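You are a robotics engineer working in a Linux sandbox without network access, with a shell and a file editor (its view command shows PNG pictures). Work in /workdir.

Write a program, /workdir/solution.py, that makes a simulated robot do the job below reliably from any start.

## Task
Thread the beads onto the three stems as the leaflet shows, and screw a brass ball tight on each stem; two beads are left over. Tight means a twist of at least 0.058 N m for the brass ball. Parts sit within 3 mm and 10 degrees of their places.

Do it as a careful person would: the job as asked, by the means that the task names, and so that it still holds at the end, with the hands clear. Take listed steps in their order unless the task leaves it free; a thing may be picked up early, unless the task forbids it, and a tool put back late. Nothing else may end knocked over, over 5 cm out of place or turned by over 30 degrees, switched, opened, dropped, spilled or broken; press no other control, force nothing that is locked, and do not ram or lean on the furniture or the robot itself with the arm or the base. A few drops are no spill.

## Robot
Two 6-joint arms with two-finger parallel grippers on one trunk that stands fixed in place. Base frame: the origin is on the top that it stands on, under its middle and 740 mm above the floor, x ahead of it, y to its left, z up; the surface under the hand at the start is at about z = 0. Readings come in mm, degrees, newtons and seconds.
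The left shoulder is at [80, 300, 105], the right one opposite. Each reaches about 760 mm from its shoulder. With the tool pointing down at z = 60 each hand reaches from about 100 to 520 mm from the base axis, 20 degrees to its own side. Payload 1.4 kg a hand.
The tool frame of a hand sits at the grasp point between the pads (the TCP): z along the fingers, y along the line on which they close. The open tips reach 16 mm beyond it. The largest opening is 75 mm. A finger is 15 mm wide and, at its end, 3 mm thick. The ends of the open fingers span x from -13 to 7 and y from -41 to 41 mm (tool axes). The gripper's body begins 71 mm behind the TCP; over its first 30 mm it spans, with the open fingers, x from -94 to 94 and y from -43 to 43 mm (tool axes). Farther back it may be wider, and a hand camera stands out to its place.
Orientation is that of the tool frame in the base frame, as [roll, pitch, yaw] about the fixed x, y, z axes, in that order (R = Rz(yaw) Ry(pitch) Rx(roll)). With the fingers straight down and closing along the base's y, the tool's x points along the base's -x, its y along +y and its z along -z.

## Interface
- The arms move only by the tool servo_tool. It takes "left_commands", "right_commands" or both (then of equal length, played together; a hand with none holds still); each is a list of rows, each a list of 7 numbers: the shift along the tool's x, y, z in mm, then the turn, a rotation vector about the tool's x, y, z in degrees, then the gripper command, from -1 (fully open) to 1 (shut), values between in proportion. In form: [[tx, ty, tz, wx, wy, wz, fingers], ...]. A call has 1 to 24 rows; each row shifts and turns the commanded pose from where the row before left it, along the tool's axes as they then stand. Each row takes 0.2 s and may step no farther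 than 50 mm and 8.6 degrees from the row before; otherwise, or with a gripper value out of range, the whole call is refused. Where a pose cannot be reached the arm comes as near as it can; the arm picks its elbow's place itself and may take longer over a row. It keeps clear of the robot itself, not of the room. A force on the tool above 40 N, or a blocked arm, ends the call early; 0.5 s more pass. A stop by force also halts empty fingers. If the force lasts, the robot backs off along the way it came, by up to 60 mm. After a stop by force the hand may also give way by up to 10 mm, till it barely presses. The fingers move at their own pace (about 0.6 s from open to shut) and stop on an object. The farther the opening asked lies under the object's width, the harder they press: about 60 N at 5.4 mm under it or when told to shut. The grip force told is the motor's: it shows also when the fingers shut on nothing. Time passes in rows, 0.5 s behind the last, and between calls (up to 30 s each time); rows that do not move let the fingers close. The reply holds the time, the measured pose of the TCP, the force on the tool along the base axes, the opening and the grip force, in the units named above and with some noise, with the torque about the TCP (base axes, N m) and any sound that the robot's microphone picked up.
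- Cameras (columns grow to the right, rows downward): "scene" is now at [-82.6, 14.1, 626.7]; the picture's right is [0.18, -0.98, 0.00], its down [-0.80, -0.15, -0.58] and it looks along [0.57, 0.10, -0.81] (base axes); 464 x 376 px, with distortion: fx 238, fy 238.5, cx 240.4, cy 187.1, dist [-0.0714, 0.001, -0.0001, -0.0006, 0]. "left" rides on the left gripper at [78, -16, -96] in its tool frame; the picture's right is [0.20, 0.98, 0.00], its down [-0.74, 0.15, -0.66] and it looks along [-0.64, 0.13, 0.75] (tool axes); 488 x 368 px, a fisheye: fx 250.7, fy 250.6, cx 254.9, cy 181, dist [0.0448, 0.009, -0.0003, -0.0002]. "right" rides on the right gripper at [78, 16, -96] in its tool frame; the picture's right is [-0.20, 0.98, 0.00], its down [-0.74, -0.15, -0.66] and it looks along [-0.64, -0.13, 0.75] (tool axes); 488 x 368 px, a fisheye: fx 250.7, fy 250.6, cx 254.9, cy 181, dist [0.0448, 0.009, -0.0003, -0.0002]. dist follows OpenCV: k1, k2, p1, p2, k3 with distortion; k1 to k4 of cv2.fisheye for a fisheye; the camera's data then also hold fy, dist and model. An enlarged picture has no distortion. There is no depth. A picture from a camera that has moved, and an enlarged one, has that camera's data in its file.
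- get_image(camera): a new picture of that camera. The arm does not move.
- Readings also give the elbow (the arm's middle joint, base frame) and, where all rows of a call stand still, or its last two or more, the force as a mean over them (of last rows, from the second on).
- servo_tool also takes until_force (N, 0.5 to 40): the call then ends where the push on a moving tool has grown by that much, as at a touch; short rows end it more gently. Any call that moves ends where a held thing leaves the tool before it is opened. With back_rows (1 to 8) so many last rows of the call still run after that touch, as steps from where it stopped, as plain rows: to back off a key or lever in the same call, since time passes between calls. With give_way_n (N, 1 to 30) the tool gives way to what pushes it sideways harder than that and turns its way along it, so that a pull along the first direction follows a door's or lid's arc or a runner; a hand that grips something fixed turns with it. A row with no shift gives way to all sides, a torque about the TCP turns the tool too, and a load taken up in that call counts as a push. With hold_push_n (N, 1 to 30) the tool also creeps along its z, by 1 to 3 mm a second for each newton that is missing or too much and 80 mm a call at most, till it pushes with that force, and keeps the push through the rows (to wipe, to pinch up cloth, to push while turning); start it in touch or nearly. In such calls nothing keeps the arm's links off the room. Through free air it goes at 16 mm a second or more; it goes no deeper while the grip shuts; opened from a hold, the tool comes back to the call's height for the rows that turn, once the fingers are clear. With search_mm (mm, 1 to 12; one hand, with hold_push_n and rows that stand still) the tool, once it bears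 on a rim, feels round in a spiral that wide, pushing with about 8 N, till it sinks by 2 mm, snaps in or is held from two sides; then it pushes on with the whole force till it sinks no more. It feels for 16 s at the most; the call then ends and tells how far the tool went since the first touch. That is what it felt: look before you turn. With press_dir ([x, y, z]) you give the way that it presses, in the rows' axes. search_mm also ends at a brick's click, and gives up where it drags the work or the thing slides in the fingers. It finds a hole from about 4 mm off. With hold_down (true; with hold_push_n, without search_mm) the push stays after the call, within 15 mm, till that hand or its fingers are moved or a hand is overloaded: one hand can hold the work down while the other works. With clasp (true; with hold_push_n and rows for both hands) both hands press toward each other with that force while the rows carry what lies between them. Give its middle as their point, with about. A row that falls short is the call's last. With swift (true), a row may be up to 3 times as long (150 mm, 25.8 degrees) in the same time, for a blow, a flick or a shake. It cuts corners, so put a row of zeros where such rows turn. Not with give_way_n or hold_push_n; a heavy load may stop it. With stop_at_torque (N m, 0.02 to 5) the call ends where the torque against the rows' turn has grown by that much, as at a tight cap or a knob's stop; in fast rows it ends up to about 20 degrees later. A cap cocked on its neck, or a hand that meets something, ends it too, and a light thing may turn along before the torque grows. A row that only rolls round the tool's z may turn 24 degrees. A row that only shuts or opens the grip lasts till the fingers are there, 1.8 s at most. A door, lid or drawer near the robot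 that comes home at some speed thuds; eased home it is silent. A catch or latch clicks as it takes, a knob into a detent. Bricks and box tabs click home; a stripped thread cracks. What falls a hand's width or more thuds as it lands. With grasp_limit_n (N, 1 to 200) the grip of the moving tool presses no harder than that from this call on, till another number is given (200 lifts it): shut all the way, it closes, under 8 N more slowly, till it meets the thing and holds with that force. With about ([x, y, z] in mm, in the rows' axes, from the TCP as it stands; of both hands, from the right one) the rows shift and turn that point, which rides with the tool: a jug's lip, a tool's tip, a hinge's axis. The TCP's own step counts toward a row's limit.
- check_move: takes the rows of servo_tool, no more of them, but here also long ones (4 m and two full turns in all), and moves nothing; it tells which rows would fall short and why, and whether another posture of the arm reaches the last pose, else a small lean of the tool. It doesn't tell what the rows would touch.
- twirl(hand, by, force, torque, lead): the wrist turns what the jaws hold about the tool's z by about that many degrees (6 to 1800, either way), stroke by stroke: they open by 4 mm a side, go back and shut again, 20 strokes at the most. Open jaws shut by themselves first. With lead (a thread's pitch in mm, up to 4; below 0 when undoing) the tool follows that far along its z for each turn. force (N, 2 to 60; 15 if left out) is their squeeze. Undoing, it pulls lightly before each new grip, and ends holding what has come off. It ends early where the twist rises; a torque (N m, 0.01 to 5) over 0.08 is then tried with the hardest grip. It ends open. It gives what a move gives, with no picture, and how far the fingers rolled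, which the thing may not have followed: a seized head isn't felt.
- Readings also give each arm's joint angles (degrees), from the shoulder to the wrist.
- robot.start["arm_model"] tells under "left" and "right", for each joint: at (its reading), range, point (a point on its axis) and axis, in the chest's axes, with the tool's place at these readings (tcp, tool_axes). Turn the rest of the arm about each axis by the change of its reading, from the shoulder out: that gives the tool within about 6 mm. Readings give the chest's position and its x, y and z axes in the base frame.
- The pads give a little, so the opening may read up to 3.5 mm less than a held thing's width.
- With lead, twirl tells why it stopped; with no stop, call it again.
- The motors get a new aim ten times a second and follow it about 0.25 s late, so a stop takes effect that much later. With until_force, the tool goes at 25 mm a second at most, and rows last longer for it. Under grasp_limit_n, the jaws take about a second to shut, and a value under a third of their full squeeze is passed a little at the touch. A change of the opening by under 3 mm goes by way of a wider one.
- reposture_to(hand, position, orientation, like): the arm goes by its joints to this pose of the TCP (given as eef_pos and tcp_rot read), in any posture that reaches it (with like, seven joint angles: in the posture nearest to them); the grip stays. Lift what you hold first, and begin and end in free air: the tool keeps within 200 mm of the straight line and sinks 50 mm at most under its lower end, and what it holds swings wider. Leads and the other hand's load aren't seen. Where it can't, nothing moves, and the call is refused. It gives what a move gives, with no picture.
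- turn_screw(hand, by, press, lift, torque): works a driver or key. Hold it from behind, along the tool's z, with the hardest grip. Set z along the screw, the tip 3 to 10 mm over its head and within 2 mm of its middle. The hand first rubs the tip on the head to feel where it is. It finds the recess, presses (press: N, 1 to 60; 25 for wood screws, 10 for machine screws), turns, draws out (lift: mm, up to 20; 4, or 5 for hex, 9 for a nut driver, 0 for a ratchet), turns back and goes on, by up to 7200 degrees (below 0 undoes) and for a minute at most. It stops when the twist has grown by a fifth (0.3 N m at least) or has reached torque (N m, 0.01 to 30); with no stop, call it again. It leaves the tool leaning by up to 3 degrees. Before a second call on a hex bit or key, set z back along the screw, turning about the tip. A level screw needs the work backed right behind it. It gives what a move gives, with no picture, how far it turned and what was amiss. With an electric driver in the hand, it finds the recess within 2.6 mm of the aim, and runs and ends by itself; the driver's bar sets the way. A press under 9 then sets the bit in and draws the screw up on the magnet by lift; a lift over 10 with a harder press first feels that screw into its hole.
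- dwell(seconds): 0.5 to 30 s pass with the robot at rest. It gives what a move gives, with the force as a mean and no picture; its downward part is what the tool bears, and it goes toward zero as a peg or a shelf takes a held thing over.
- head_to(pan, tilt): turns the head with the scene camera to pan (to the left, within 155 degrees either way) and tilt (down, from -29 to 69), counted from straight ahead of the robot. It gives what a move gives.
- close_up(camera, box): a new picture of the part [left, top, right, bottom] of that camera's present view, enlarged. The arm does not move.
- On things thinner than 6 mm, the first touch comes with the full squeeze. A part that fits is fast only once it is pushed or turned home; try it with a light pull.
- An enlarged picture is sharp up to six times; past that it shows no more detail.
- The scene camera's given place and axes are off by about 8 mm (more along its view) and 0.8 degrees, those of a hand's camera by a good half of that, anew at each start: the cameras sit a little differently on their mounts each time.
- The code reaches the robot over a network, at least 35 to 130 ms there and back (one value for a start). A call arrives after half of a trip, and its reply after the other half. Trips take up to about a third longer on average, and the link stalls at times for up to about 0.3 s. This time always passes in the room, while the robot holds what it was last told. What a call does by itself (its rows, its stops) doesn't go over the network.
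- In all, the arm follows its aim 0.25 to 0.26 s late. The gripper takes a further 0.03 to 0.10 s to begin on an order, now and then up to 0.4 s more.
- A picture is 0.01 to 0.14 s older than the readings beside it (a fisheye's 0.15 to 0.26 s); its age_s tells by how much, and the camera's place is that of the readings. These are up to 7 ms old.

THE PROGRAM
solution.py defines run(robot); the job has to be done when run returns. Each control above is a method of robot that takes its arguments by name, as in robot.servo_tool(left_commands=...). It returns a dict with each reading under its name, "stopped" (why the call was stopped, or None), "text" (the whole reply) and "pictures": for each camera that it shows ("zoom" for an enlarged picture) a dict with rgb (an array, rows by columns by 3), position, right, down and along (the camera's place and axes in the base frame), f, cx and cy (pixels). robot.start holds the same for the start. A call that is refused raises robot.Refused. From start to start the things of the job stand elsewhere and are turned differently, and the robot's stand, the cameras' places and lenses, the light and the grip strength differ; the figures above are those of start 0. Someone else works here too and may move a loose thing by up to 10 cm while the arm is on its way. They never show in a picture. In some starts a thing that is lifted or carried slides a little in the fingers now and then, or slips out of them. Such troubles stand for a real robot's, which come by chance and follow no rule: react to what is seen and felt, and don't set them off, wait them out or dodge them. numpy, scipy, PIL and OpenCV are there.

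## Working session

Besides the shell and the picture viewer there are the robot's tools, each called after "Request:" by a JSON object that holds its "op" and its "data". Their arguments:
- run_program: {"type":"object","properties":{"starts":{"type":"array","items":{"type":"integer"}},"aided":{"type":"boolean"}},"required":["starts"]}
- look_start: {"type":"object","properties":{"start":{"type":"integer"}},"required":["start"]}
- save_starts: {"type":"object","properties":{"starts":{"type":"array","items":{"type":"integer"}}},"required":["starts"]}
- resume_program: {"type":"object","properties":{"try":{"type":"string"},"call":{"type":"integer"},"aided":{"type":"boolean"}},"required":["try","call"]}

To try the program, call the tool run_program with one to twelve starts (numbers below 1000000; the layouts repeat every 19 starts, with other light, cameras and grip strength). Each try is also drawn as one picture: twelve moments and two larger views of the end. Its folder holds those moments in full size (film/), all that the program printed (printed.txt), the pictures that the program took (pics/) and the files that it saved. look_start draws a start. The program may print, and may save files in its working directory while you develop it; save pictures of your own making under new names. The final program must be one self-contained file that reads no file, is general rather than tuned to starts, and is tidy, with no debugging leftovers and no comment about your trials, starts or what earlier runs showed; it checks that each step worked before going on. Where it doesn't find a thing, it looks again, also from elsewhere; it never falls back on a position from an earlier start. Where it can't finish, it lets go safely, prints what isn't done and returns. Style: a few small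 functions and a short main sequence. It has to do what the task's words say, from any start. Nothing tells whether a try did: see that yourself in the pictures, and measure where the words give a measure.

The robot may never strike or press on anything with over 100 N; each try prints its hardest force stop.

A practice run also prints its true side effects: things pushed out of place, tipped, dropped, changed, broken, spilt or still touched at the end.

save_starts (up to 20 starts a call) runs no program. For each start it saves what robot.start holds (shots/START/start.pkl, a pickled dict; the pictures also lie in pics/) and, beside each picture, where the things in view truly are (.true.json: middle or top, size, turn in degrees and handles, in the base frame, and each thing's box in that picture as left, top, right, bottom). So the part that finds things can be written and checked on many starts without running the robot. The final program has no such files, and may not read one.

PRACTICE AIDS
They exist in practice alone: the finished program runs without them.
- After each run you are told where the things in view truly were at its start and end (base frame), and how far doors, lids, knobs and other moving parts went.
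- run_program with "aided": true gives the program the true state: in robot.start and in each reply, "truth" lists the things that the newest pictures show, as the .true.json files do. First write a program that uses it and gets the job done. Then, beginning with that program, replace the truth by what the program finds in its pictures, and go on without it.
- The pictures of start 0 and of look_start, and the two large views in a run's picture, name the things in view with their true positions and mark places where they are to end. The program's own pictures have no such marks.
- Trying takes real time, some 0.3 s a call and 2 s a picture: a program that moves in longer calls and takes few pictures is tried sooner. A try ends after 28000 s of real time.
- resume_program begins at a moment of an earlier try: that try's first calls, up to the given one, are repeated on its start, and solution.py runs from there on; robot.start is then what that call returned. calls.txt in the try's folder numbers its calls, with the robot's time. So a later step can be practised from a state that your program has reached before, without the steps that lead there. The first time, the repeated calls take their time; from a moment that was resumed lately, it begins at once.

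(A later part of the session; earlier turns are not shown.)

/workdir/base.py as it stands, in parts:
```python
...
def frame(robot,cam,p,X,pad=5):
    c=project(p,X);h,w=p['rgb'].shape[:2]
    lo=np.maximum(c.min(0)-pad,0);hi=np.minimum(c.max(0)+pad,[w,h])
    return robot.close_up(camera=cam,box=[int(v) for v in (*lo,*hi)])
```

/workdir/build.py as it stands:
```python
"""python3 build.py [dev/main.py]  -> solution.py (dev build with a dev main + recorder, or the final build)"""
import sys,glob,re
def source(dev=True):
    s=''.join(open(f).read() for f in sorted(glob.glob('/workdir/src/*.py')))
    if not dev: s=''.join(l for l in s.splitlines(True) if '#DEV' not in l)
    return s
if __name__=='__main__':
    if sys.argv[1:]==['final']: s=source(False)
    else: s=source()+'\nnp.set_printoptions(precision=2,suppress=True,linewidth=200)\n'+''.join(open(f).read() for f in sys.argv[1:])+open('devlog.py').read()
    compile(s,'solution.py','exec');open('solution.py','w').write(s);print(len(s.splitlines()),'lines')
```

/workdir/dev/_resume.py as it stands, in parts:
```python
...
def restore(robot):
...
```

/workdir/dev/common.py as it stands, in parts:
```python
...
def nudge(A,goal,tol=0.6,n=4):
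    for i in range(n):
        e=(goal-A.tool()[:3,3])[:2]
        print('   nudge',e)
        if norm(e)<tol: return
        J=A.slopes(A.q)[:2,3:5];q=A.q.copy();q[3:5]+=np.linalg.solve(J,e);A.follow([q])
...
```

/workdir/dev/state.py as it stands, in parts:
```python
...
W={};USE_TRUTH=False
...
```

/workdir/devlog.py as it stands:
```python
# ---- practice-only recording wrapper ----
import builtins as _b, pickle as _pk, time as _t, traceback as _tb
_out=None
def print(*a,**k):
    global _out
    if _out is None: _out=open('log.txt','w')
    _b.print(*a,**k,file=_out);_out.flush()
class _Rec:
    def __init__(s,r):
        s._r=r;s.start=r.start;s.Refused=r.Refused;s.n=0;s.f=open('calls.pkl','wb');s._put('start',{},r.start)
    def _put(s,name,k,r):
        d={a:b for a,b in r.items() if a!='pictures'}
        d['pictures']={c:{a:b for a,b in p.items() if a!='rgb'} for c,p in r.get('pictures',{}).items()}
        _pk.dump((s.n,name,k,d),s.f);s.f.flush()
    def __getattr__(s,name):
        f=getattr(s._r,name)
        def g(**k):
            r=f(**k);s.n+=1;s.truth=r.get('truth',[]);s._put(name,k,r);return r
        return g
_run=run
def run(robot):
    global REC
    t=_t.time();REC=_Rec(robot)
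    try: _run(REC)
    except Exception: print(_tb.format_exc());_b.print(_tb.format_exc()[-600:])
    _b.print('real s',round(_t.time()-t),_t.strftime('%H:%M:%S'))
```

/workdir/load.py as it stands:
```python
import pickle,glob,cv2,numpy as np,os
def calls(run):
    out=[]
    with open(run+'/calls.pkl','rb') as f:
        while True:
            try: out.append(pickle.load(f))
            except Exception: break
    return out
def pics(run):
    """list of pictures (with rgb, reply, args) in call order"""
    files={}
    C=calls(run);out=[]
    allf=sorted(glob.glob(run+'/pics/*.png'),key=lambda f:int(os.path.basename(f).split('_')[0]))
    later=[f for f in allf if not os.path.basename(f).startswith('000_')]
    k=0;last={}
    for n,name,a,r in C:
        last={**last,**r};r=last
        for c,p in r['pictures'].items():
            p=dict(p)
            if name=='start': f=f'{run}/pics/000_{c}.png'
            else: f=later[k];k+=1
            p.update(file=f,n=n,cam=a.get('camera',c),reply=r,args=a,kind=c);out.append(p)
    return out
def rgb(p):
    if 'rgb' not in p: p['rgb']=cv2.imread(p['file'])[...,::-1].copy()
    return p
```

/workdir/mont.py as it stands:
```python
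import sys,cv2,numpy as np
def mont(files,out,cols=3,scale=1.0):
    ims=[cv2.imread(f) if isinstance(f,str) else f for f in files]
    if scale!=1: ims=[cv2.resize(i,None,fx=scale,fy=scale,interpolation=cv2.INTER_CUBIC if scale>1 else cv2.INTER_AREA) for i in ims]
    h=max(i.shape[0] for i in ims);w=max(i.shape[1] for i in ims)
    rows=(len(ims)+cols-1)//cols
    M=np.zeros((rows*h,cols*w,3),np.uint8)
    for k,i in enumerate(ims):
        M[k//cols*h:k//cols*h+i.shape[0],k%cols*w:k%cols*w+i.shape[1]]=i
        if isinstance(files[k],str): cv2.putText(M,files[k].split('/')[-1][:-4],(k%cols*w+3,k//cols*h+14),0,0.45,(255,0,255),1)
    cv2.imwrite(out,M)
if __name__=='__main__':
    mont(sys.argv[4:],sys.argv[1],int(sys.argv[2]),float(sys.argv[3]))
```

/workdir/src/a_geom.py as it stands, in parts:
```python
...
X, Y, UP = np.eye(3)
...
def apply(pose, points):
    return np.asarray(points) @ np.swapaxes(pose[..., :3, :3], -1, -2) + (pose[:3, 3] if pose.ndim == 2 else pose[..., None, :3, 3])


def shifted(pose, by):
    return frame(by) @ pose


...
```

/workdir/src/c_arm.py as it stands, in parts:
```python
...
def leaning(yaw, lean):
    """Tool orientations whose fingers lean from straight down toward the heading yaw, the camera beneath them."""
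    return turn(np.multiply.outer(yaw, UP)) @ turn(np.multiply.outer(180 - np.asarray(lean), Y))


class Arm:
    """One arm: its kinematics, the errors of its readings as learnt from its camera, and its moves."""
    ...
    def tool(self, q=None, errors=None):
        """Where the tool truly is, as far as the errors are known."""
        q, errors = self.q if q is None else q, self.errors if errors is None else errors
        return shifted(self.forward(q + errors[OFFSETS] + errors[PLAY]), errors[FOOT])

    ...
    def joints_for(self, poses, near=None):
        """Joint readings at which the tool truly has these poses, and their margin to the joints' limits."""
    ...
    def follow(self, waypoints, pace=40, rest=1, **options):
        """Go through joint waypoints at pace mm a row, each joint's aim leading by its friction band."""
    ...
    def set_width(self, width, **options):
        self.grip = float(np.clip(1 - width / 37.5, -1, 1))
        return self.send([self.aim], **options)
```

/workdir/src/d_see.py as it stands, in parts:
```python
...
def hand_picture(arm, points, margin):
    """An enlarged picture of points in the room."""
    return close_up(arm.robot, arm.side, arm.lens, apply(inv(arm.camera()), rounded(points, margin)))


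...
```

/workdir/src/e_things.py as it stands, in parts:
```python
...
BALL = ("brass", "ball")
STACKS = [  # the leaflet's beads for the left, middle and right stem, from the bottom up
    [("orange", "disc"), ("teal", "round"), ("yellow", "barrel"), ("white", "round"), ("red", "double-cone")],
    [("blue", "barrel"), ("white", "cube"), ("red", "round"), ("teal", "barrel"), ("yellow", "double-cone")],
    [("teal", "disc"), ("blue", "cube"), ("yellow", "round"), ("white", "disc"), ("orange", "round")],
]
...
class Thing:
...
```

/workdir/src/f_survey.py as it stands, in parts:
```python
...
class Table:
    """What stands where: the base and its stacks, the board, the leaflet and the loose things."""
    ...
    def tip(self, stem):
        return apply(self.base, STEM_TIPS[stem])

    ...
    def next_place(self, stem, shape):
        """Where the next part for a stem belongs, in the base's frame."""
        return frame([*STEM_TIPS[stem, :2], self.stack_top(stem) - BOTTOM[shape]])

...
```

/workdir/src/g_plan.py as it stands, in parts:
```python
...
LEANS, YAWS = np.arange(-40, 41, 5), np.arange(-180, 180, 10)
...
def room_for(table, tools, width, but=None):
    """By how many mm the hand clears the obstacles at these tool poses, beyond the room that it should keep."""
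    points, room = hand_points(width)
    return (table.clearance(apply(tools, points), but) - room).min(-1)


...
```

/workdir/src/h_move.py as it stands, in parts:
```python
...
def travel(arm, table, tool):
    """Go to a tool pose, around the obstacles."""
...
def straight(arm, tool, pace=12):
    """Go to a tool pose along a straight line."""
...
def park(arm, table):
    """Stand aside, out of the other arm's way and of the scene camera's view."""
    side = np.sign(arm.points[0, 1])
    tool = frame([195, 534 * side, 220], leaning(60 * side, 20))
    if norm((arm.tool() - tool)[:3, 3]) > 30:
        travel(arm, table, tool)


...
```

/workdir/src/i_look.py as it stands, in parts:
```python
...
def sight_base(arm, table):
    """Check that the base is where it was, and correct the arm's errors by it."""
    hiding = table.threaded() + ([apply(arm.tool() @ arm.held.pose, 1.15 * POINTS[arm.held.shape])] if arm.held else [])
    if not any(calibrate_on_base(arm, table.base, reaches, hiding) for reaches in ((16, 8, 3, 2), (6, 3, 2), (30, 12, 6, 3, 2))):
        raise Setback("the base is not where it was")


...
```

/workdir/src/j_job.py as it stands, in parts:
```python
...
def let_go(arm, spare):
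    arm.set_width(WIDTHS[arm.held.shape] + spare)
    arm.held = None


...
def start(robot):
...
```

```bash
cd /workdir; python3 mont.py v/a.png 5 0.6 runs/022_start1/pics/*zoom.png; python3 - <<'E'
import load
for n,name,k,r in load.calls('runs/022_start1'):
    if r.get('truth') and (name=='close_up' or name=='get_image'): print(n,name,[(t['name'],t['centre'],t['yaw'],t['tilt']) for t in r['truth'] if 'bead' not in t['name']])
E
```

```text
696 get_image [('brass ball', [254.0, 8.0, 25.0], -6.0, 0)]
697 close_up [('brass ball', [254.0, 8.0, 25.0], -6.0, 0)]
700 close_up [('brass ball', [254.0, 8.0, 25.0], -6.0, 0)]
702 get_image [('brass ball', [254.0, 8.0, 25.0], -6.0, 0)]
703 close_up [('brass ball', [254.0, 8.0, 25.0], -6.0, 0)]
705 close_up [('brass ball', [254.0, 8.0, 25.0], -6.0, 0)]
712 close_up [('brass ball', [254.0, 8.0, 25.0], -6.0, 0)]
715 close_up [('brass ball', [254.0, 8.0, 25.0], -6.0, 0)]
732 close_up [('brass ball', [254.0, 8.0, 25.0], -6.0, 0)]
749 close_up [('brass ball', [254.0, 8.0, 25.0], -6.0, 0)]
766 close_up [('brass ball', [254.0, 8.0, 25.0], -6.0, 0)]
783 close_up [('brass ball', [254.0, 8.0, 25.0], -6.0, 0)]
800 close_up [('brass ball', [254.0, 8.0, 25.0], -6.0, 0)]
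810 close_up [('brass ball', [254.0, 8.0, 25.0], -6.0, 0)]
816 close_up [('brass ball', [254.0, 8.0, 25.0], -6.0, 0)]
822 close_up [('brass ball', [254.0, 8.0, 25.0], -6.0, 0)]
826 close_up [('brass ball', [254.0, 8.0, 25.0], -6.0, 0)]
```

View /workdir/v/a.png

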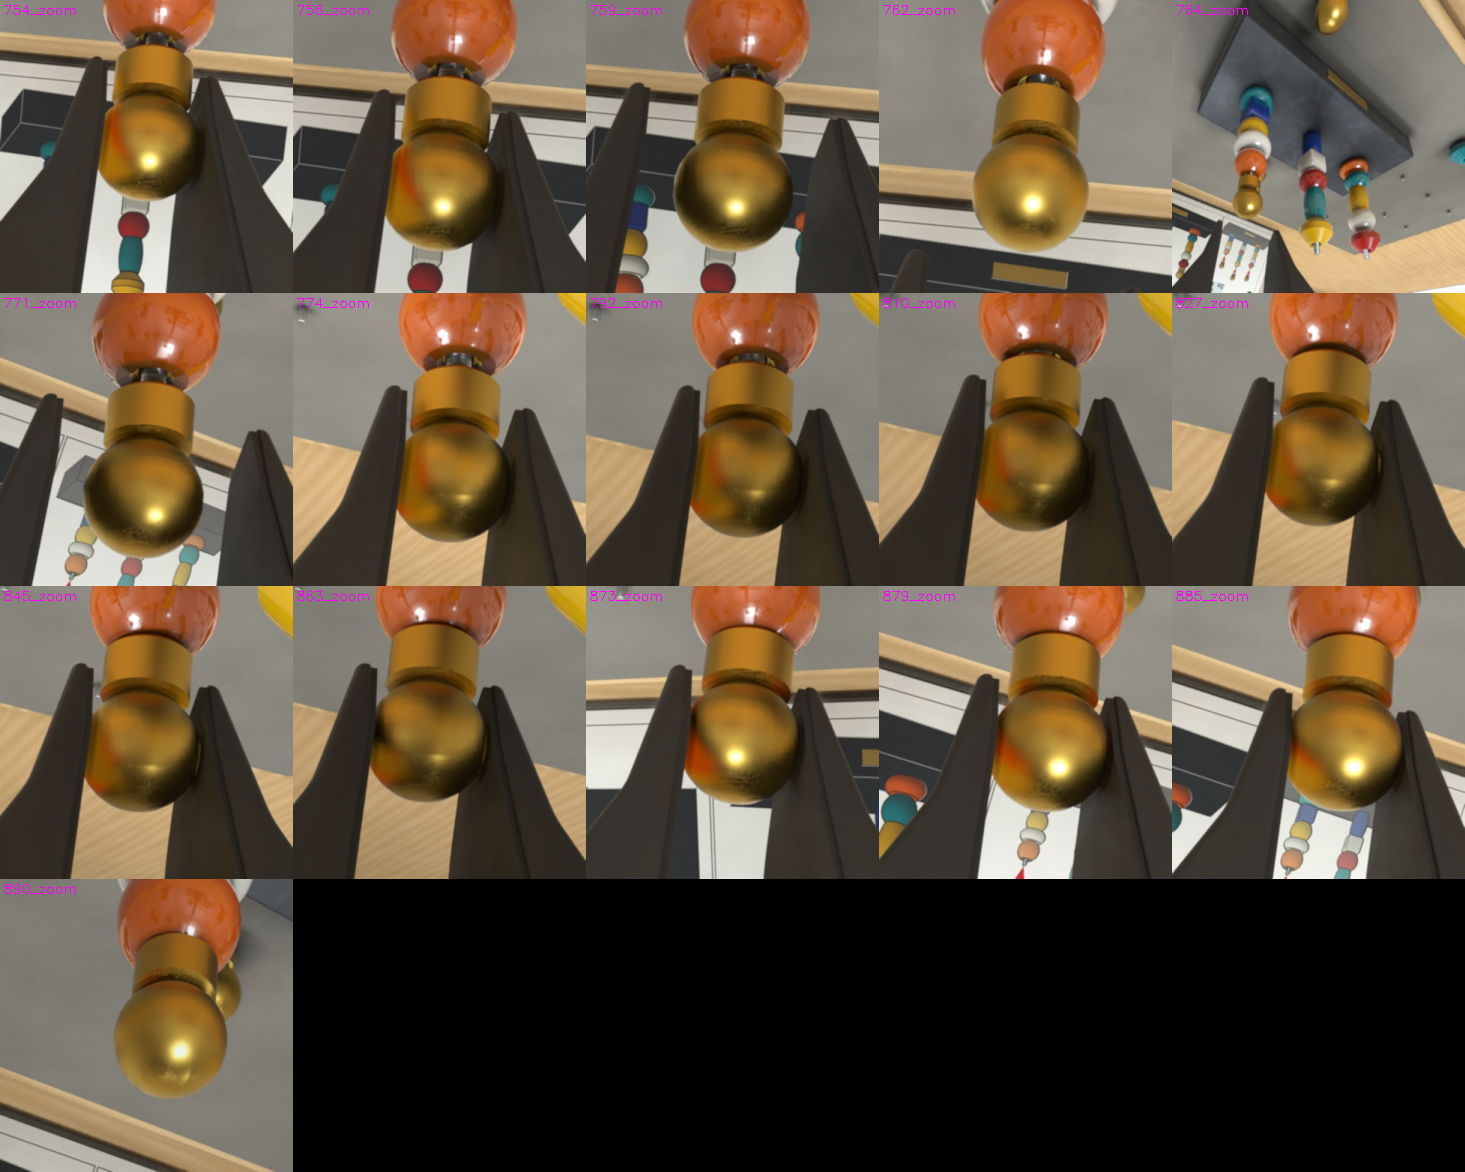

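```bash
cd /workdir; tail -qn1 runs/020_*/printed.txt; for d in runs/020_*; do tail -n1 $d/calls.txt; done;  python3 - <<'E'
import load
for n,name,k,r in load.calls('runs/022_start1')[20:32]:
    print(n,name,r.get('time'),len(k.get('left_commands',[])),{a:b for a,b in k.items() if 'comm' not in a})
E
```

```text
real s 409 09:00:02
real s 1306 09:15:00
real s 261 08:57:35
real s 603 09:03:17
236 365.6 s close_up
695 1133.7 s close_up
134 212.5 s close_up
325 497.1 s close_up
715 close_up None 0 {'camera': 'left', 'box': [216, 128, 298, 210]}
716 servo_tool 1161.5 1 {}
717 servo_tool 1165.3 16 {}
718 servo_tool 1166.9 1 {'grasp_limit_n': 15}
719 servo_tool 1173.1 16 {'stop_at_torque': 0.08}
720 servo_tool 1174.5 1 {}
721 servo_tool 1178.4 16 {}
722 servo_tool 1179.8 1 {'grasp_limit_n': 15}
723 servo_tool 1186.4 16 {'stop_at_torque': 0.08}
724 servo_tool 1187.9 1 {}
725 servo_tool 1191.7 16 {}
726 servo_tool 1193.3 1 {'grasp_limit_n': 15}
```

View /workdir/runs/022_start1/film.png

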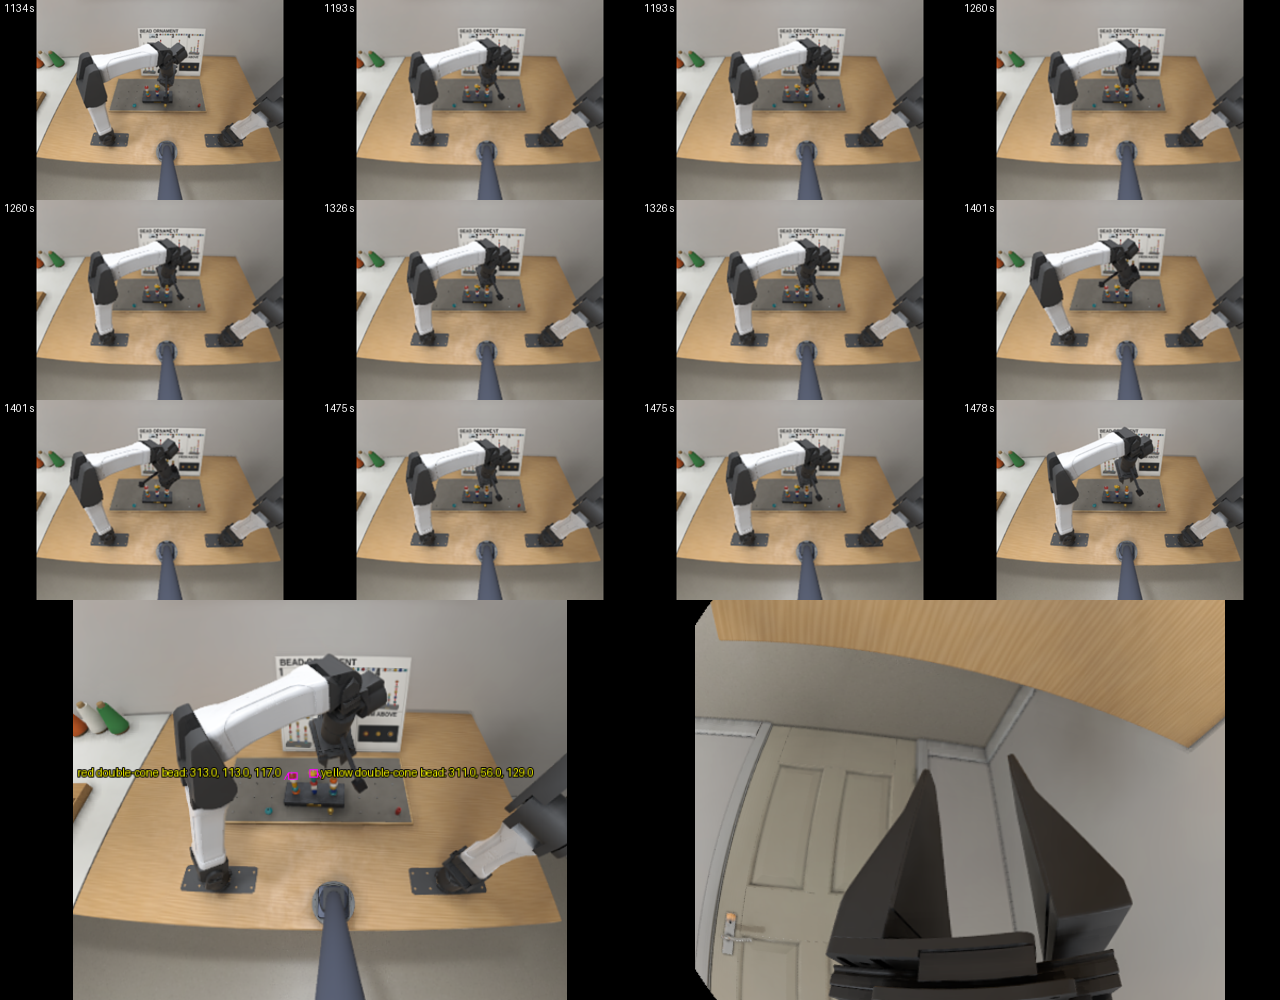

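```bash
cd /workdir; python3 - <<'E'
import load,numpy as np
np.set_printoptions(precision=1,suppress=True)
last=None
for n,name,k,r in load.calls('runs/022_start1')[1:]:
    T={t['name']:t for t in r.get('truth',[]) if 'bead' in t['name']}
    if len(T)<15: continue
    v=np.array([np.mean([T[b+' bead']['centre'] for b in s],0) for s in (('orange disc','teal round','yellow barrel','white round','red double-cone'),('blue barrel','white cube','red round','teal barrel','yellow double-cone'),('teal disc','blue cube','yellow round','white disc','orange round'))])
    tag='shut' if 'grasp_limit_n' in k else 'turn' if 'stop_at_torque' in k else 'open' if len(k.get('left_commands',[]))==1 else 'move' if 'left_commands' in k else name
    if last is not None and abs(v-last).max()>0.1 and n<780: print(n,tag,(v-last)[[0,2]].ravel(),v[2],T['orange round bead']['centre'])
    last=v
E
```

```text
714 turn [ 0.   0.   0.  -0.2  0.   0. ] [315.   -1.2  71. ] [315.0, -1.0, 100.0]
718 shut [ 0.  -0.2  0.   0.  -0.2  0. ] [315.   -1.4  71. ] [315.0, -1.0, 100.0]
722 shut [ 0.   0.   0.   0.  -0.2  0. ] [315.   -1.6  71. ] [315.0, -1.0, 100.0]
723 turn [ 0.  -0.2  0.   0.   0.   0. ] [315.   -1.6  71. ] [315.0, -1.0, 100.0]
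726 shut [-0.2  0.   0.  -0.2  0.   0. ] [314.8  -1.6  71. ] [315.0, -1.0, 100.0]
731 turn [0. 0. 0. 0. 0. 0.] [314.8  -1.6  71. ] [315.0, -1.0, 100.0]
735 shut [ 0.  -0.2  0.  -0.2  0.   0. ] [314.6  -1.6  71. ] [315.0, -1.0, 100.0]
739 shut [-0.4  0.2  0.   0.   0.   0. ] [314.6  -1.6  71. ] [315.0, -1.0, 100.0]
743 shut [ 0.   0.   0.  -0.2  0.   0. ] [314.4  -1.6  71. ] [314.0, -1.0, 100.0]
744 turn [ 0.   0.   0.  -0.2  0.   0. ] [314.2  -1.6  71. ] [314.0, -1.0, 100.0]
747 shut [-0.2  0.2  0.   0.   0.   0. ] [314.2  -1.6  71. ] [314.0, -1.0, 100.0]
748 turn [0.  0.  0.  0.  0.2 0. ] [314.2  -1.4  71. ] [314.0, -1.0, 100.0]
752 shut [ 0.   0.   0.  -0.2  0.   0. ] [314.   -1.4  71. ] [314.0, -1.0, 100.0]
753 turn [ 0.   0.   0.  -0.2  0.   0. ] [313.8  -1.4  71. ] [314.0, -1.0, 100.0]
756 shut [ 0.   0.2  0.  -0.2  0.2  0. ] [313.6  -1.2  71. ] [314.0, -1.0, 100.0]
757 turn [-0.2  0.   0.   0.   0.   0. ] [313.6  -1.2  71. ] [314.0, -1.0, 100.0]
758 open [0.2 0.  0.  0.  0.  0. ] [313.6  -1.2  71. ] [314.0, -1.0, 100.0]
760 shut [-0.2  0.2  0.  -0.4  0.   0. ] [313.2  -1.2  71. ] [313.0, -1.0, 100.0]
761 turn [0. 0. 0. 0. 0. 0.] [313.2  -1.2  71. ] [313.0, -1.0, 100.0]
765 turn [ 0.   0.   0.  -0.2  0.   0. ] [313.   -1.2  71. ] [313.0, -1.0, 100.0]
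769 shut [ 0.   0.   0.  -0.2  0.2  0. ] [312.8  -1.   71. ] [313.0, -1.0, 100.0]
773 shut [ 0.   0.   0.  -0.2  0.   0. ] [312.6  -1.   71. ] [313.0, -1.0, 100.0]
774 turn [ 0.   0.   0.  -0.2  0.   0. ] [312.4  -1.   71. ] [312.0, -1.0, 100.0]
777 shut [ 0.   0.   0.  -0.2  0.2  0. ] [312.2  -0.8  71. ] [312.0, -1.0, 100.0]
```

```bash
cd /workdir; cat > t_stroke.py <<'E'
import build,pickle
exec(build.source())
class R: pass
r=R();r.start=pickle.load(open('shots/1/start.pkl','rb'))
A=[Arm(r,s) for s in ('left','right')]
for x in (315,265):
  for y in (55,5,-45,-95,-145):
    tb=Table(frame([x,y,0]),frame([x+198,y,0]))
    for s in range(3):
        for k in STACKS[s]: tb.stacks[s].append(Thing(k,tb.next_place(s,k[1])))
    row=[]
    for s in (2,0,1):
      for a in A:
        t=a.side[0]+str(s)
        for lean in (15,25,35):
          Rr=leaning(YAWS,lean);T=frame(tb.tip(s)+10*UP-Rr@[0,0,8],Rr);ok=(a.joints_for(T)[1]>5)&(room_for(tb,T,30,s)>2)
          runs=[list(g) for k,g in itertools.groupby(zip(ok,YAWS),lambda v:v[0]) if k];b=max(runs,key=len) if runs else None
          t+=f" {b[0][1]}:{b[-1][1]}" if b else ' -'
        row.append(t)
      tb.stacks[s].append(Thing(BALL,tb.next_place(s,'ball')))
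    print(x,y,' | '.join(row))
E
python3 t_stroke.py
```

```text
315 55 l2 -120:30 -130:30 -20:30 | r2 -30:130 -30:130 -20:130 | l0 -120:50 -120:40 -110:40 | r0 - 20:100 0:120 | l1 -110:20 -110:30 -120:30 | r1 50:60 0:110 -10:120
315 5 l2 -110:0 -120:10 -20:20 | r2 -40:130 -40:130 -20:120 | l0 -120:30 -120:30 -120:30 | r0 30:80 0:110 -10:120 | l1 -100:0 -110:20 -120:20 | r1 0:100 -10:110 -20:120
315 -45 l2 - -110:0 -20:10 | r2 -60:130 -50:120 -20:120 | l0 -110:20 -120:20 -120:20 | r0 -10:110 -20:120 -20:120 | l1 -70:-30 -110:0 -120:10 | r1 -20:110 -20:110 -30:120
315 -95 l2 - -80:-40 -20:-10 | r2 -70:130 -60:120 -20:110 | l0 -100:-10 -120:10 -120:20 | r0 -30:120 -30:120 -30:120 | l1 - -100:-20 -110:0 | r1 -30:110 -30:110 -30:110
315 -145 l2 - - - | r2 -80:120 -70:110 -20:100 | l0 - -110:-10 -120:0 | r0 -40:120 -40:120 -40:120 | l1 - - -100:-20 | r1 -40:110 -40:110 -40:100
265 55 l2 -140:30 -140:30 -20:20 | r2 -30:140 -30:140 -20:130 | l0 -130:40 -120:40 -120:30 | r0 - 10:120 0:130 | l1 -120:20 -120:20 -120:20 | r1 20:100 0:120 -10:130
265 5 l2 -130:10 -130:10 -20:20 | r2 -50:150 -40:140 -20:130 | l0 -130:30 -130:30 -130:30 | r0 10:110 -10:130 -10:130 | l1 -120:10 -130:10 -130:20 | r1 0:120 -10:130 -10:130
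265 -45 l2 -100:-20 -130:0 -20:10 | r2 -60:140 -40:130 -20:130 | l0 -130:20 -130:20 -130:20 | r0 -10:130 -20:130 -20:130 | l1 -100:-10 -120:0 -130:10 | r1 -20:120 -20:120 -20:120
265 -95 l2 - -110:-20 -20:-10 | r2 -60:140 -50:120 -20:120 | l0 -120:0 -130:10 -130:10 | r0 -30:130 -30:130 -20:130 | l1 - -110:-10 -120:0 | r1 -30:120 -30:120 -30:120
265 -145 l2 - - - | r2 -70:120 -60:110 -20:100 | l0 -90:-30 -120:0 -130:0 | r0 -40:130 -30:130 -30:120 | l1 - -90:-40 -120:-10 | r1 -40:110 -40:110 -30:110
```

```bash
cd /workdir; cat > dev/b2.py <<'E'
def extra(r): return [l for l in r.get('text','').splitlines() if not l.startswith(('left_','right_','chest','head','time')) and 'joints allow' not in l]
def tell(arm,table,stem,tag,pic=False):
    tip=table.tip(stem)
    if pic: hand_picture(arm,[tip+5*UP],22)
    B=[t for t in REC.truth if 'orange round' in t['name']]
    r=arm.reply;print(tag,r['time'],apply(arm.tool(),W['p'])-tip,'T',r[arm.side+'_ft_torque'],'lag',arm.aim-arm.q,arm.width,r[arm.side+'_grip_force'],extra(r),[(t['centre'],t['yaw']) for t in B])
def run(robot):
    arms,table=restore(robot);arm=[a for a in arms if a.held][0];stem=2;tip=table.tip(stem)
    robot.get_image(camera='scene');let_go(arm,10);straight(arm,shifted(arm.tool(),30*UP));park(arm,table);arm=arms[1];arm.set_width(28)
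    W['p']=p=np.array([0,0,8.])
    def at(yaw,z,lean=25): R=leaning(np.asarray(yaw,float),lean);return frame(tip+z*UP-R@p,R)
    Y0,Y1=100,-20
    travel(arm,table,at(40,60));sight_base(arm,table);straight(arm,at(40,30));sight_base(arm,table);straight(arm,at(40,11));nudge(arm,p,tip+11*UP,np.array([1.5,1.5,2]));tell(arm,table,stem,'ready',True)
    def sweep(to,z,**k):
        yaw=np.degrees(np.arctan2(-arm.tool()[0,1],arm.tool()[1,1]))
        s=arm.follow(arm.joints_for(at(np.linspace(yaw,to,int(abs(yaw-to)/6.8)+2)[1:],z),arm.q)[0],**k)
        return s,round(yaw-np.degrees(np.arctan2(-arm.tool()[0,1],arm.tool()[1,1])))
    stops=0
    for k in range(26):
        z=max(12-0.2*k,9)
        sweep(Y0,z)
        arm.set_width(0,grasp_limit_n=10);tell(arm,table,stem,f'{k} shut')
        if arm.width<10: break
        s,by=sweep(Y1,z,stop_at_torque=0.08);tell(arm,table,stem,f'{k} turned {by} {bool(s)}',s)
        arm.set_width(28)
        stops+=bool(s) and by<40
        if stops>=2: break
    robot.get_image(camera='scene')
    for grip in (10,15,15,25,40,60):
        sweep(Y0,9);arm.set_width(0,grasp_limit_n=grip)
        for y in (Y0-15,Y0-30,Y0-60):
            s,by=sweep(y,9);tell(arm,table,stem,f'force {grip} {by} {s}',y==Y0-60)
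        arm.set_width(28);sweep(Y0,9);arm.set_width(0,grasp_limit_n=15);s,by=sweep(Y0-60,9,stop_at_torque=0.08);tell(arm,table,stem,f'  test {by} {bool(s)}');arm.set_width(28)
        if not s or norm([t for t in REC.truth if 'orange round' in t['name']][0]['centre'][:2]-tip[:2])>9: break
    arm.set_width(40);straight(arm,shifted(arm.tool(),40*UP));tell(arm,table,stem,'off',True)
E
python3 build.py dev/state.py dev/_resume.py dev/b2.py
```

```text
1387 lines
```

Request:
{"op": "resume_program", "data": {"try": "020_start1", "call": 695, "aided": true}}

```text
start 1: the program ran to its end; ended at 1476 s after 122 calls; force stops 0; side effects: none; picture: runs/023_start1/film.png
truly, at the start (base frame, mm): orange disc bead middle [255.0, 245.0, 18.0], turned -90.0 degrees; teal round bead middle [206.0, 8.0, 9.0], turned 123.0 degrees; yellow barrel bead middle [368.0, -184.0, 25.0], turned -73.0 degrees; white round bead middle [361.0, -135.0, 21.0], turned -90.0 degrees; red double-cone bead middle [308.0, 190.0, 22.0], turned -90.0 degrees; blue barrel bead middle [308.0, -80.0, 25.0], turned -90.0 degrees; white cube bead middle [314.0, 367.0, 8.0], turned -169.0 degrees; red round bead middle [243.0, 384.0, 9.0], turned 101.0 degrees; teal barrel bead middle [233.0, -130.0, 25.0], turned -11.0 degrees; yellow double-cone bead middle [389.0, 217.0, 22.0], turned 89.0 degrees; teal disc bead middle [308.0, -190.0, 18.0], turned -90.0 degrees; blue cube bead middle [286.0, 283.0, 20.0], turned -142.0 degrees; yellow round bead middle [308.0, -135.0, 21.0], turned -90.0 degrees; white disc bead middle [361.0, -80.0, 18.0], turned -90.0 degrees; orange round bead middle [388.0, 378.0, 9.0], turned 18.0 degrees; brass ball middle [254.0, 8.0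, 25.0], turned -6.0 degrees
truly, at the end (base frame, mm): orange disc bead middle [316.0, 110.0, 42.0], turned -142.0 degrees; teal round bead middle [315.0, 110.0, 56.0], turned 112.0 degrees; yellow barrel bead middle [316.0, 110.0, 77.0], turned -84.0 degrees; white round bead middle [315.0, 110.0, 98.0], turned -71.0 degrees; red double-cone bead middle [315.0, 110.0, 117.0], turned -101.0 degrees; blue barrel bead middle [315.0, 54.0, 48.0], turned -67.0 degrees; white cube bead middle [315.0, 53.0, 69.0], turned -90.0 degrees; red round bead middle [315.0, 53.0, 86.0], turned 80.0 degrees; teal barrel bead middle [315.0, 53.0, 107.0], turned -49.0 degrees; yellow double-cone bead middle [315.0, 54.0, 129.0], turned 48.0 degrees; teal disc bead middle [315.0, -2.0, 41.0], turned -62.0 degrees; blue cube bead middle [315.0, -3.0, 55.0], turned 178.0 degrees; yellow round bead middle [315.0, -2.0, 72.0], turned -63.0 degrees; white disc bead middle [314.0, -2.0, 86.0], turned -102.0 degrees; orange round bead middle [315.0, -2.0, 100.0], turned -14.0 degrees; brass ball middle [254.0, 8.0, 25.0], turned -6.0 degrees
real s 695 13:45:47
```

```bash
cd /workdir; cut -c1-200 runs/023_start1/log.txt | grep -v stopped: | head -90; python3 mont.py v/a.png 6 0.5 runs/023_start1/pics/*zoom.png
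```

```text
   fit 1 base [0.97  nan  nan  nan] [-0.07 -0.2   0.46]
   fit 2 base [0.99  nan  nan  nan] [-0.38  0.84 -0.72]
   nudge [-0.23 -0.22  0.07]
ready 1157.3 [ 0.23  0.22 10.93] T [-0.14, 0.06, 0.08] lag [-0.02 -1.54  1.01 -1.03  0.48  1.08] 28.0 0.0 [] [([315.0, -1.0, 100.0], -12.0)]
0 shut 1161.7 [ 1.08 -0.08 11.75] T [-0.02, -0.12, -0.13] lag [-0.18  0.54 -0.5   0.32 -0.55 -0.65] 16.9 6.6 [] [([315.0, -1.0, 100.0], -12.0)]
0 turned 119 False 1168.5 [-1.96  2.52 11.75] T [0.07, 0.05, 0.08] lag [ 0.49  1.06 -1.04  1.12  2.04  1.86] 16.9 6.3 [] [([315.0, -1.0, 100.0], -12.0)]
1 shut 1175.5 [ 1.08 -0.2  10.93] T [-0.03, -0.12, -0.11] lag [-0.22  0.67 -0.81  0.56 -0.63 -0.35] 16.6 10.1 [] [([315.0, -1.0, 100.0], -12.0)]
1 turned 119 False 1182.8 [-1.9   2.23 11.34] T [0.1, 0.08, 0.09] lag [ 0.58  1.15 -1.19  1.16  2.15  1.46] 16.6 10.8 [] [([315.0, -1.0, 100.0], -12.0)]
2 shut 1189.6 [ 1.48 -0.98 11.02] T [-0.01, -0.17, -0.15] lag [-0.1   0.8  -0.93  0.61 -0.64 -0.45] 17.0 6.3 [] [([315.0, -1.0, 100.0], -12.0)]
2 turned 119 False 1195.6 [-2.85  2.45 11.52] T [0.07, 0.09, 0.11] lag [ 0.41  1.44 -1.53  1.42  2.08  1.67] 17.0 6.7 [] [([315.0, -1.0, 100.0], -12.0)]
3 shut 1202.5 [ 1.05 -0.47 11.36] T [-0.02, -0.12, -0.09] lag [-0.11  0.58 -0.5   0.19 -0.43 -0.26] 16.8 6.6 [] [([315.0, -1.0, 100.0], -12.0)]
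3 turned 119 False 1210.1 [-1.95  2.1  11.25] T [0.08, 0.07, 0.13] lag [ 0.46  1.22 -1.26  1.2   1.86  1.57] 16.8 6.6 [] [([316.0, -1.0, 100.0], -12.0)]
4 shut 1217.0 [ 1.17 -0.99  9.83] T [0.01, -0.14, -0.08] lag [-0.11  0.83 -1.14  0.79 -0.63 -0.66] 16.5 21.0 [] [([315.0, -1.0, 100.0], -12.0)]
4 turned 119 False 1224.2 [-2.38  2.53 10.21] T [0.17, 0.05, 0.12] lag [ 0.5   1.4  -1.67  1.61  2.14  1.56] 16.6 11.9 [] [([315.0, -2.0, 100.0], -12.0)]
5 shut 1231.0 [ 1.17 -1.07 10.02] T [0.04, -0.12, -0.12] lag [-0.09  0.98 -1.28  0.88 -0.55 -0.35] 16.8 7.0 [] [([315.0, -2.0, 100.0], -12.0)]
5 turned 119 False 1238.2 [-2.66  2.28 10.05] T [0.07, 0.08, 0.12] lag [ 0.36  1.3  -1.54  1.33  1.86  1.26] 16.8 6.5 [] [([315.0, -2.0, 100.0], -12.0)]
6 shut 1245.2 [ 1.05 -1.88  9.32] T [0.02, -0.12, -0.12] lag [-0.04  1.14 -1.59  1.04 -0.62 -0.47] 17.3 6.1 [] [([315.0, -2.0, 100.0], -12.0)]
6 turned 119 False 1252.0 [-3.09  2.42  9.83] T [0.06, 0.11, 0.14] lag [ 0.44  1.42 -1.68  1.47  2.17  1.37] 16.7 10.8 [] [([315.0, -2.0, 100.0], -12.0)]
7 shut 1258.9 [ 1.25 -1.99  9.12] T [-0.01, -0.1, -0.13] lag [-0.05  1.1  -1.52  0.94 -0.66 -0.15] 16.8 6.8 [] [([315.0, -2.0, 100.0], -12.0)]
7 turned 119 False 1265.7 [-3.3   2.34  9.62] T [0.1, 0.1, 0.1] lag [ 0.46  1.55 -1.87  1.62  2.26  1.47] 17.2 6.9 [] [([315.0, -2.0, 100.0], -12.0)]
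8 shut 1272.7 [ 1.14 -1.73  8.13] T [-0.02, -0.12, -0.11] lag [-0.11  0.92 -1.44  0.9  -0.73 -0.26] 16.9 11.0 [] [([315.0, -2.0, 100.0], -12.0)]
8 turned 119 False 1280.3 [-3.09  2.25  9.  ] T [0.04, 0.1, 0.17] lag [ 0.48  1.69 -2.17  1.98  2.25  1.86] 16.8 11.3 [] [([315.0, -2.0, 100.0], -12.0)]
9 shut 1287.2 [ 1.13 -2.61  8.53] T [0.0, -0.12, -0.1] lag [-0.03  1.09 -1.53  0.83 -0.73 -0.16] 17.0 7.4 [] [([315.0, -2.0, 100.0], -12.0)]
9 turned 119 False 1294.0 [-3.93  2.38  8.89] T [0.06, 0.07, 0.14] lag [ 0.5   1.78 -2.24  1.92  2.54  1.57] 17.0 7.1 [] [([315.0, -2.0, 100.0], -12.0)]
10 shut 1300.9 [ 1.47 -2.69  8.28] T [-0.01, -0.13, -0.1] lag [-0.02  1.39 -1.96  1.3  -0.83 -0.26] 17.4 6.3 [] [([315.0, -2.0, 100.0], -12.0)]
10 turned 119 False 1308.1 [-3.58  2.34  8.99] T [0.11, 0.09, 0.11] lag [ 0.38  1.77 -2.2   1.87  2.15  1.37] 16.8 5.8 [] [([315.0, -2.0, 100.0], -12.0)]
11 shut 1315.5 [ 1.05 -2.33  7.82] T [-0.01, -0.13, -0.11] lag [-0.1   1.12 -1.64  1.01 -0.84 -0.46] 16.6 11.7 [] [([315.0, -2.0, 100.0], -12.0)]
11 turned 119 False 1323.1 [-3.38  2.24  8.58] T [0.05, 0.06, 0.13] lag [ 0.41  1.87 -2.4   2.06  2.14  1.26] 16.6 12.4 [] [([315.0, -2.0, 100.0], -12.0)]
12 shut 1330.2 [ 1.42 -3.21  7.42] T [-0.04, -0.14, -0.1] lag [ 0.05  1.26 -1.88  1.1  -0.77 -0.15] 17.0 7.0 [] [([315.0, -2.0, 100.0], -12.0)]
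12 turned 119 False 1337.4 [-3.99  2.54  8.2 ] T [0.06, 0.08, 0.13] lag [ 0.36  1.75 -2.25  1.93  2.26  1.56] 16.8 6.9 [] [([315.0, -2.0, 100.0], -12.0)]
13 shut 1344.4 [ 1.42 -3.01  7.62] T [-0.04, -0.08, -0.1] lag [ 0.04  1.19 -1.7   0.97 -0.76 -0.25] 16.7 11.0 [] [([315.0, -2.0, 100.0], -12.0)]
13 turned 119 False 1351.1 [-4.05  2.24  8.07] T [0.06, 0.06, 0.14] lag [ 0.28  2.06 -2.7   2.26  2.05  1.36] 16.6 10.5 [] [([315.0, -2.0, 100.0], -12.0)]
14 shut 1358.2 [ 1.14 -3.18  7.49] T [0.0, -0.16, -0.12] lag [ 0.04  1.54 -2.17  1.37 -0.71 -0.17] 16.4 12.3 [] [([315.0, -2.0, 100.0], -12.0)]
14 turned 119 False 1365.8 [-3.95  2.32  7.79] T [0.03, 0.12, 0.12] lag [ 0.28  1.87 -2.45  2.1   2.05  1.67] 16.4 11.2 [] [([316.0, -2.0, 100.0], -12.0)]
15 shut 1373.3 [ 1.04 -2.94  6.5 ] T [-0.01, -0.1, -0.14] lag [-0.07  1.31 -2.01  1.25 -0.91 -0.36] 17.1 6.9 [] [([315.0, -2.0, 100.0], -12.0)]
15 turned 119 False 1380.2 [-3.7   2.07  7.26] T [0.06, 0.06, 0.09] lag [ 0.47  2.08 -2.79  2.44  2.36  1.77] 17.1 7.1 [] [([315.0, -2.0, 100.0], -12.0)]
16 shut 1387.2 [ 1.41 -3.89  6.3 ] T [-0.02, -0.13, -0.1] lag [ 0.14  1.58 -2.45  1.53 -0.72 -0.07] 17.1 11.5 [] [([315.0, -2.0, 100.0], -12.0)]
16 turned 119 False 1393.6 [-4.53  2.24  6.96] T [0.05, 0.08, 0.11] lag [ 0.21  2.25 -3.13  2.63  2.04  1.57] 16.9 10.7 [] [([315.0, -2.0, 100.0], -12.0)]
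17 shut 1400.5 [ 1.5  -3.54  6.21] T [-0.02, -0.09, -0.11] lag [ 0.04  1.27 -2.01  1.17 -0.86 -0.05] 17.4 7.4 [] [([315.0, -2.0, 100.0], -12.0)]
17 turned 119 False 1408.1 [-4.28  2.42  6.87] T [0.1, 0.08, 0.15] lag [ 0.29  2.01 -2.79  2.3   2.15  1.16] 17.4 7.6 [] [([315.0, -2.0, 100.0], -13.0)]
18 shut 1415.0 [ 1.2  -3.6   6.92] T [0.0, -0.14, -0.11] lag [ 0.1   1.39 -2.03  1.15 -0.7  -0.17] 16.1 21.7 [] [([315.0, -2.0, 100.0], -13.0)]
18 turned 119 False 1423.0 [-0.32  0.91  7.43] T [0.09, 0.05, 0.16] lag [ 0.6   2.05 -2.82  2.74  1.54  1.87] 16.9 11.5 [] [([315.0, -2.0, 100.0], -14.0)]
19 shut 1430.6 [ 1.41 -4.59  6.8 ] T [0.02, -0.13, -0.1] lag [ 0.16  1.67 -2.43  1.4  -0.82 -0.07] 16.9 12.4 [] [([315.0, -2.0, 100.0], -14.0)]
19 turned 18 True 1433.2 [-0.71 -3.27  7.44] T [-0.04, 0.05, 0.03] lag [-0.06  0.02 -0.02 -0.03  0.02  0.49] 16.8 11.0 [] [([315.0, -2.0, 100.0], -14.0)]
20 shut 1437.2 [0.82 0.15 8.58] T [0.03, -0.14, -0.12] lag [-0.4   0.82 -0.91  0.75 -0.94 -0.76] 17.2 6.7 [] [([315.0, -2.0, 100.0], -14.0)]
20 turned 119 False 1444.8 [0.72 0.72 9.02] T [0.08, 0.05, 0.14] lag [ 0.52  1.38 -1.56  1.58  1.03  1.46] 17.2 6.7 [] [([315.0, -2.0, 100.0], -14.0)]
21 shut 1451.9 [ 0.72 -0.31  8.17] T [-0.01, -0.16, -0.1] lag [-0.32  1.13 -1.45  1.16 -0.83 -0.66] 16.5 10.9 [] [([315.0, -2.0, 100.0], -14.0)]
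21 turned 19 True 1454.6 [-0.46 -1.58  8.8 ] T [-0.06, 0.01, 0.04] lag [-0.04  0.02 -0.   -0.01  0.07  0.4 ] 16.9 10.7 [] [([315.0, -2.0, 100.0], -14.0)]
force 10 14 None 1460.3 [-0.8   0.09  9.14] T [-0.09, 0.1, 0.14] lag [ 0.54 -1.61  1.1  -1.39  1.41  1.34] 17.1 6.8 [] [([315.0, -2.0, 100.0], -14.0)]
force 10 15 None 1461.9 [-1.64 -1.34  9.23] T [-0.05, 0.08, 0.18] lag [ 0.5  -1.29  0.81 -1.43  1.23  1.25] 17.1 6.4 [] [([315.0, -2.0, 100.0], -14.0)]
force 10 30 None 1463.7 [-1.32  0.58  8.67] T [0.12, -0.04, 0.16] lag [ 0.5   0.8  -0.88  0.48  1.59  1.29] 17.1 7.0 [] [([315.0, -2.0, 100.0], -14.0)]
  test 5 True 1471.0 [-0.01 -0.57  8.55] T [-0.06, -0.03, 0.02] lag [ 0.01  0.01  0.04 -0.17 -0.    0.69] 16.6 14.8 [] [([315.0, -2.0, 100.0], -14.0)]
off 1475.7 [ 1.14  0.8  48.47] T [0.07, -0.07, 0.02] lag [ 0.1   0.85 -0.99  1.01  0.1   0.1 ] 39.4 0.1 [] [([315.0, -2.0, 100.0], -14.0)]
```

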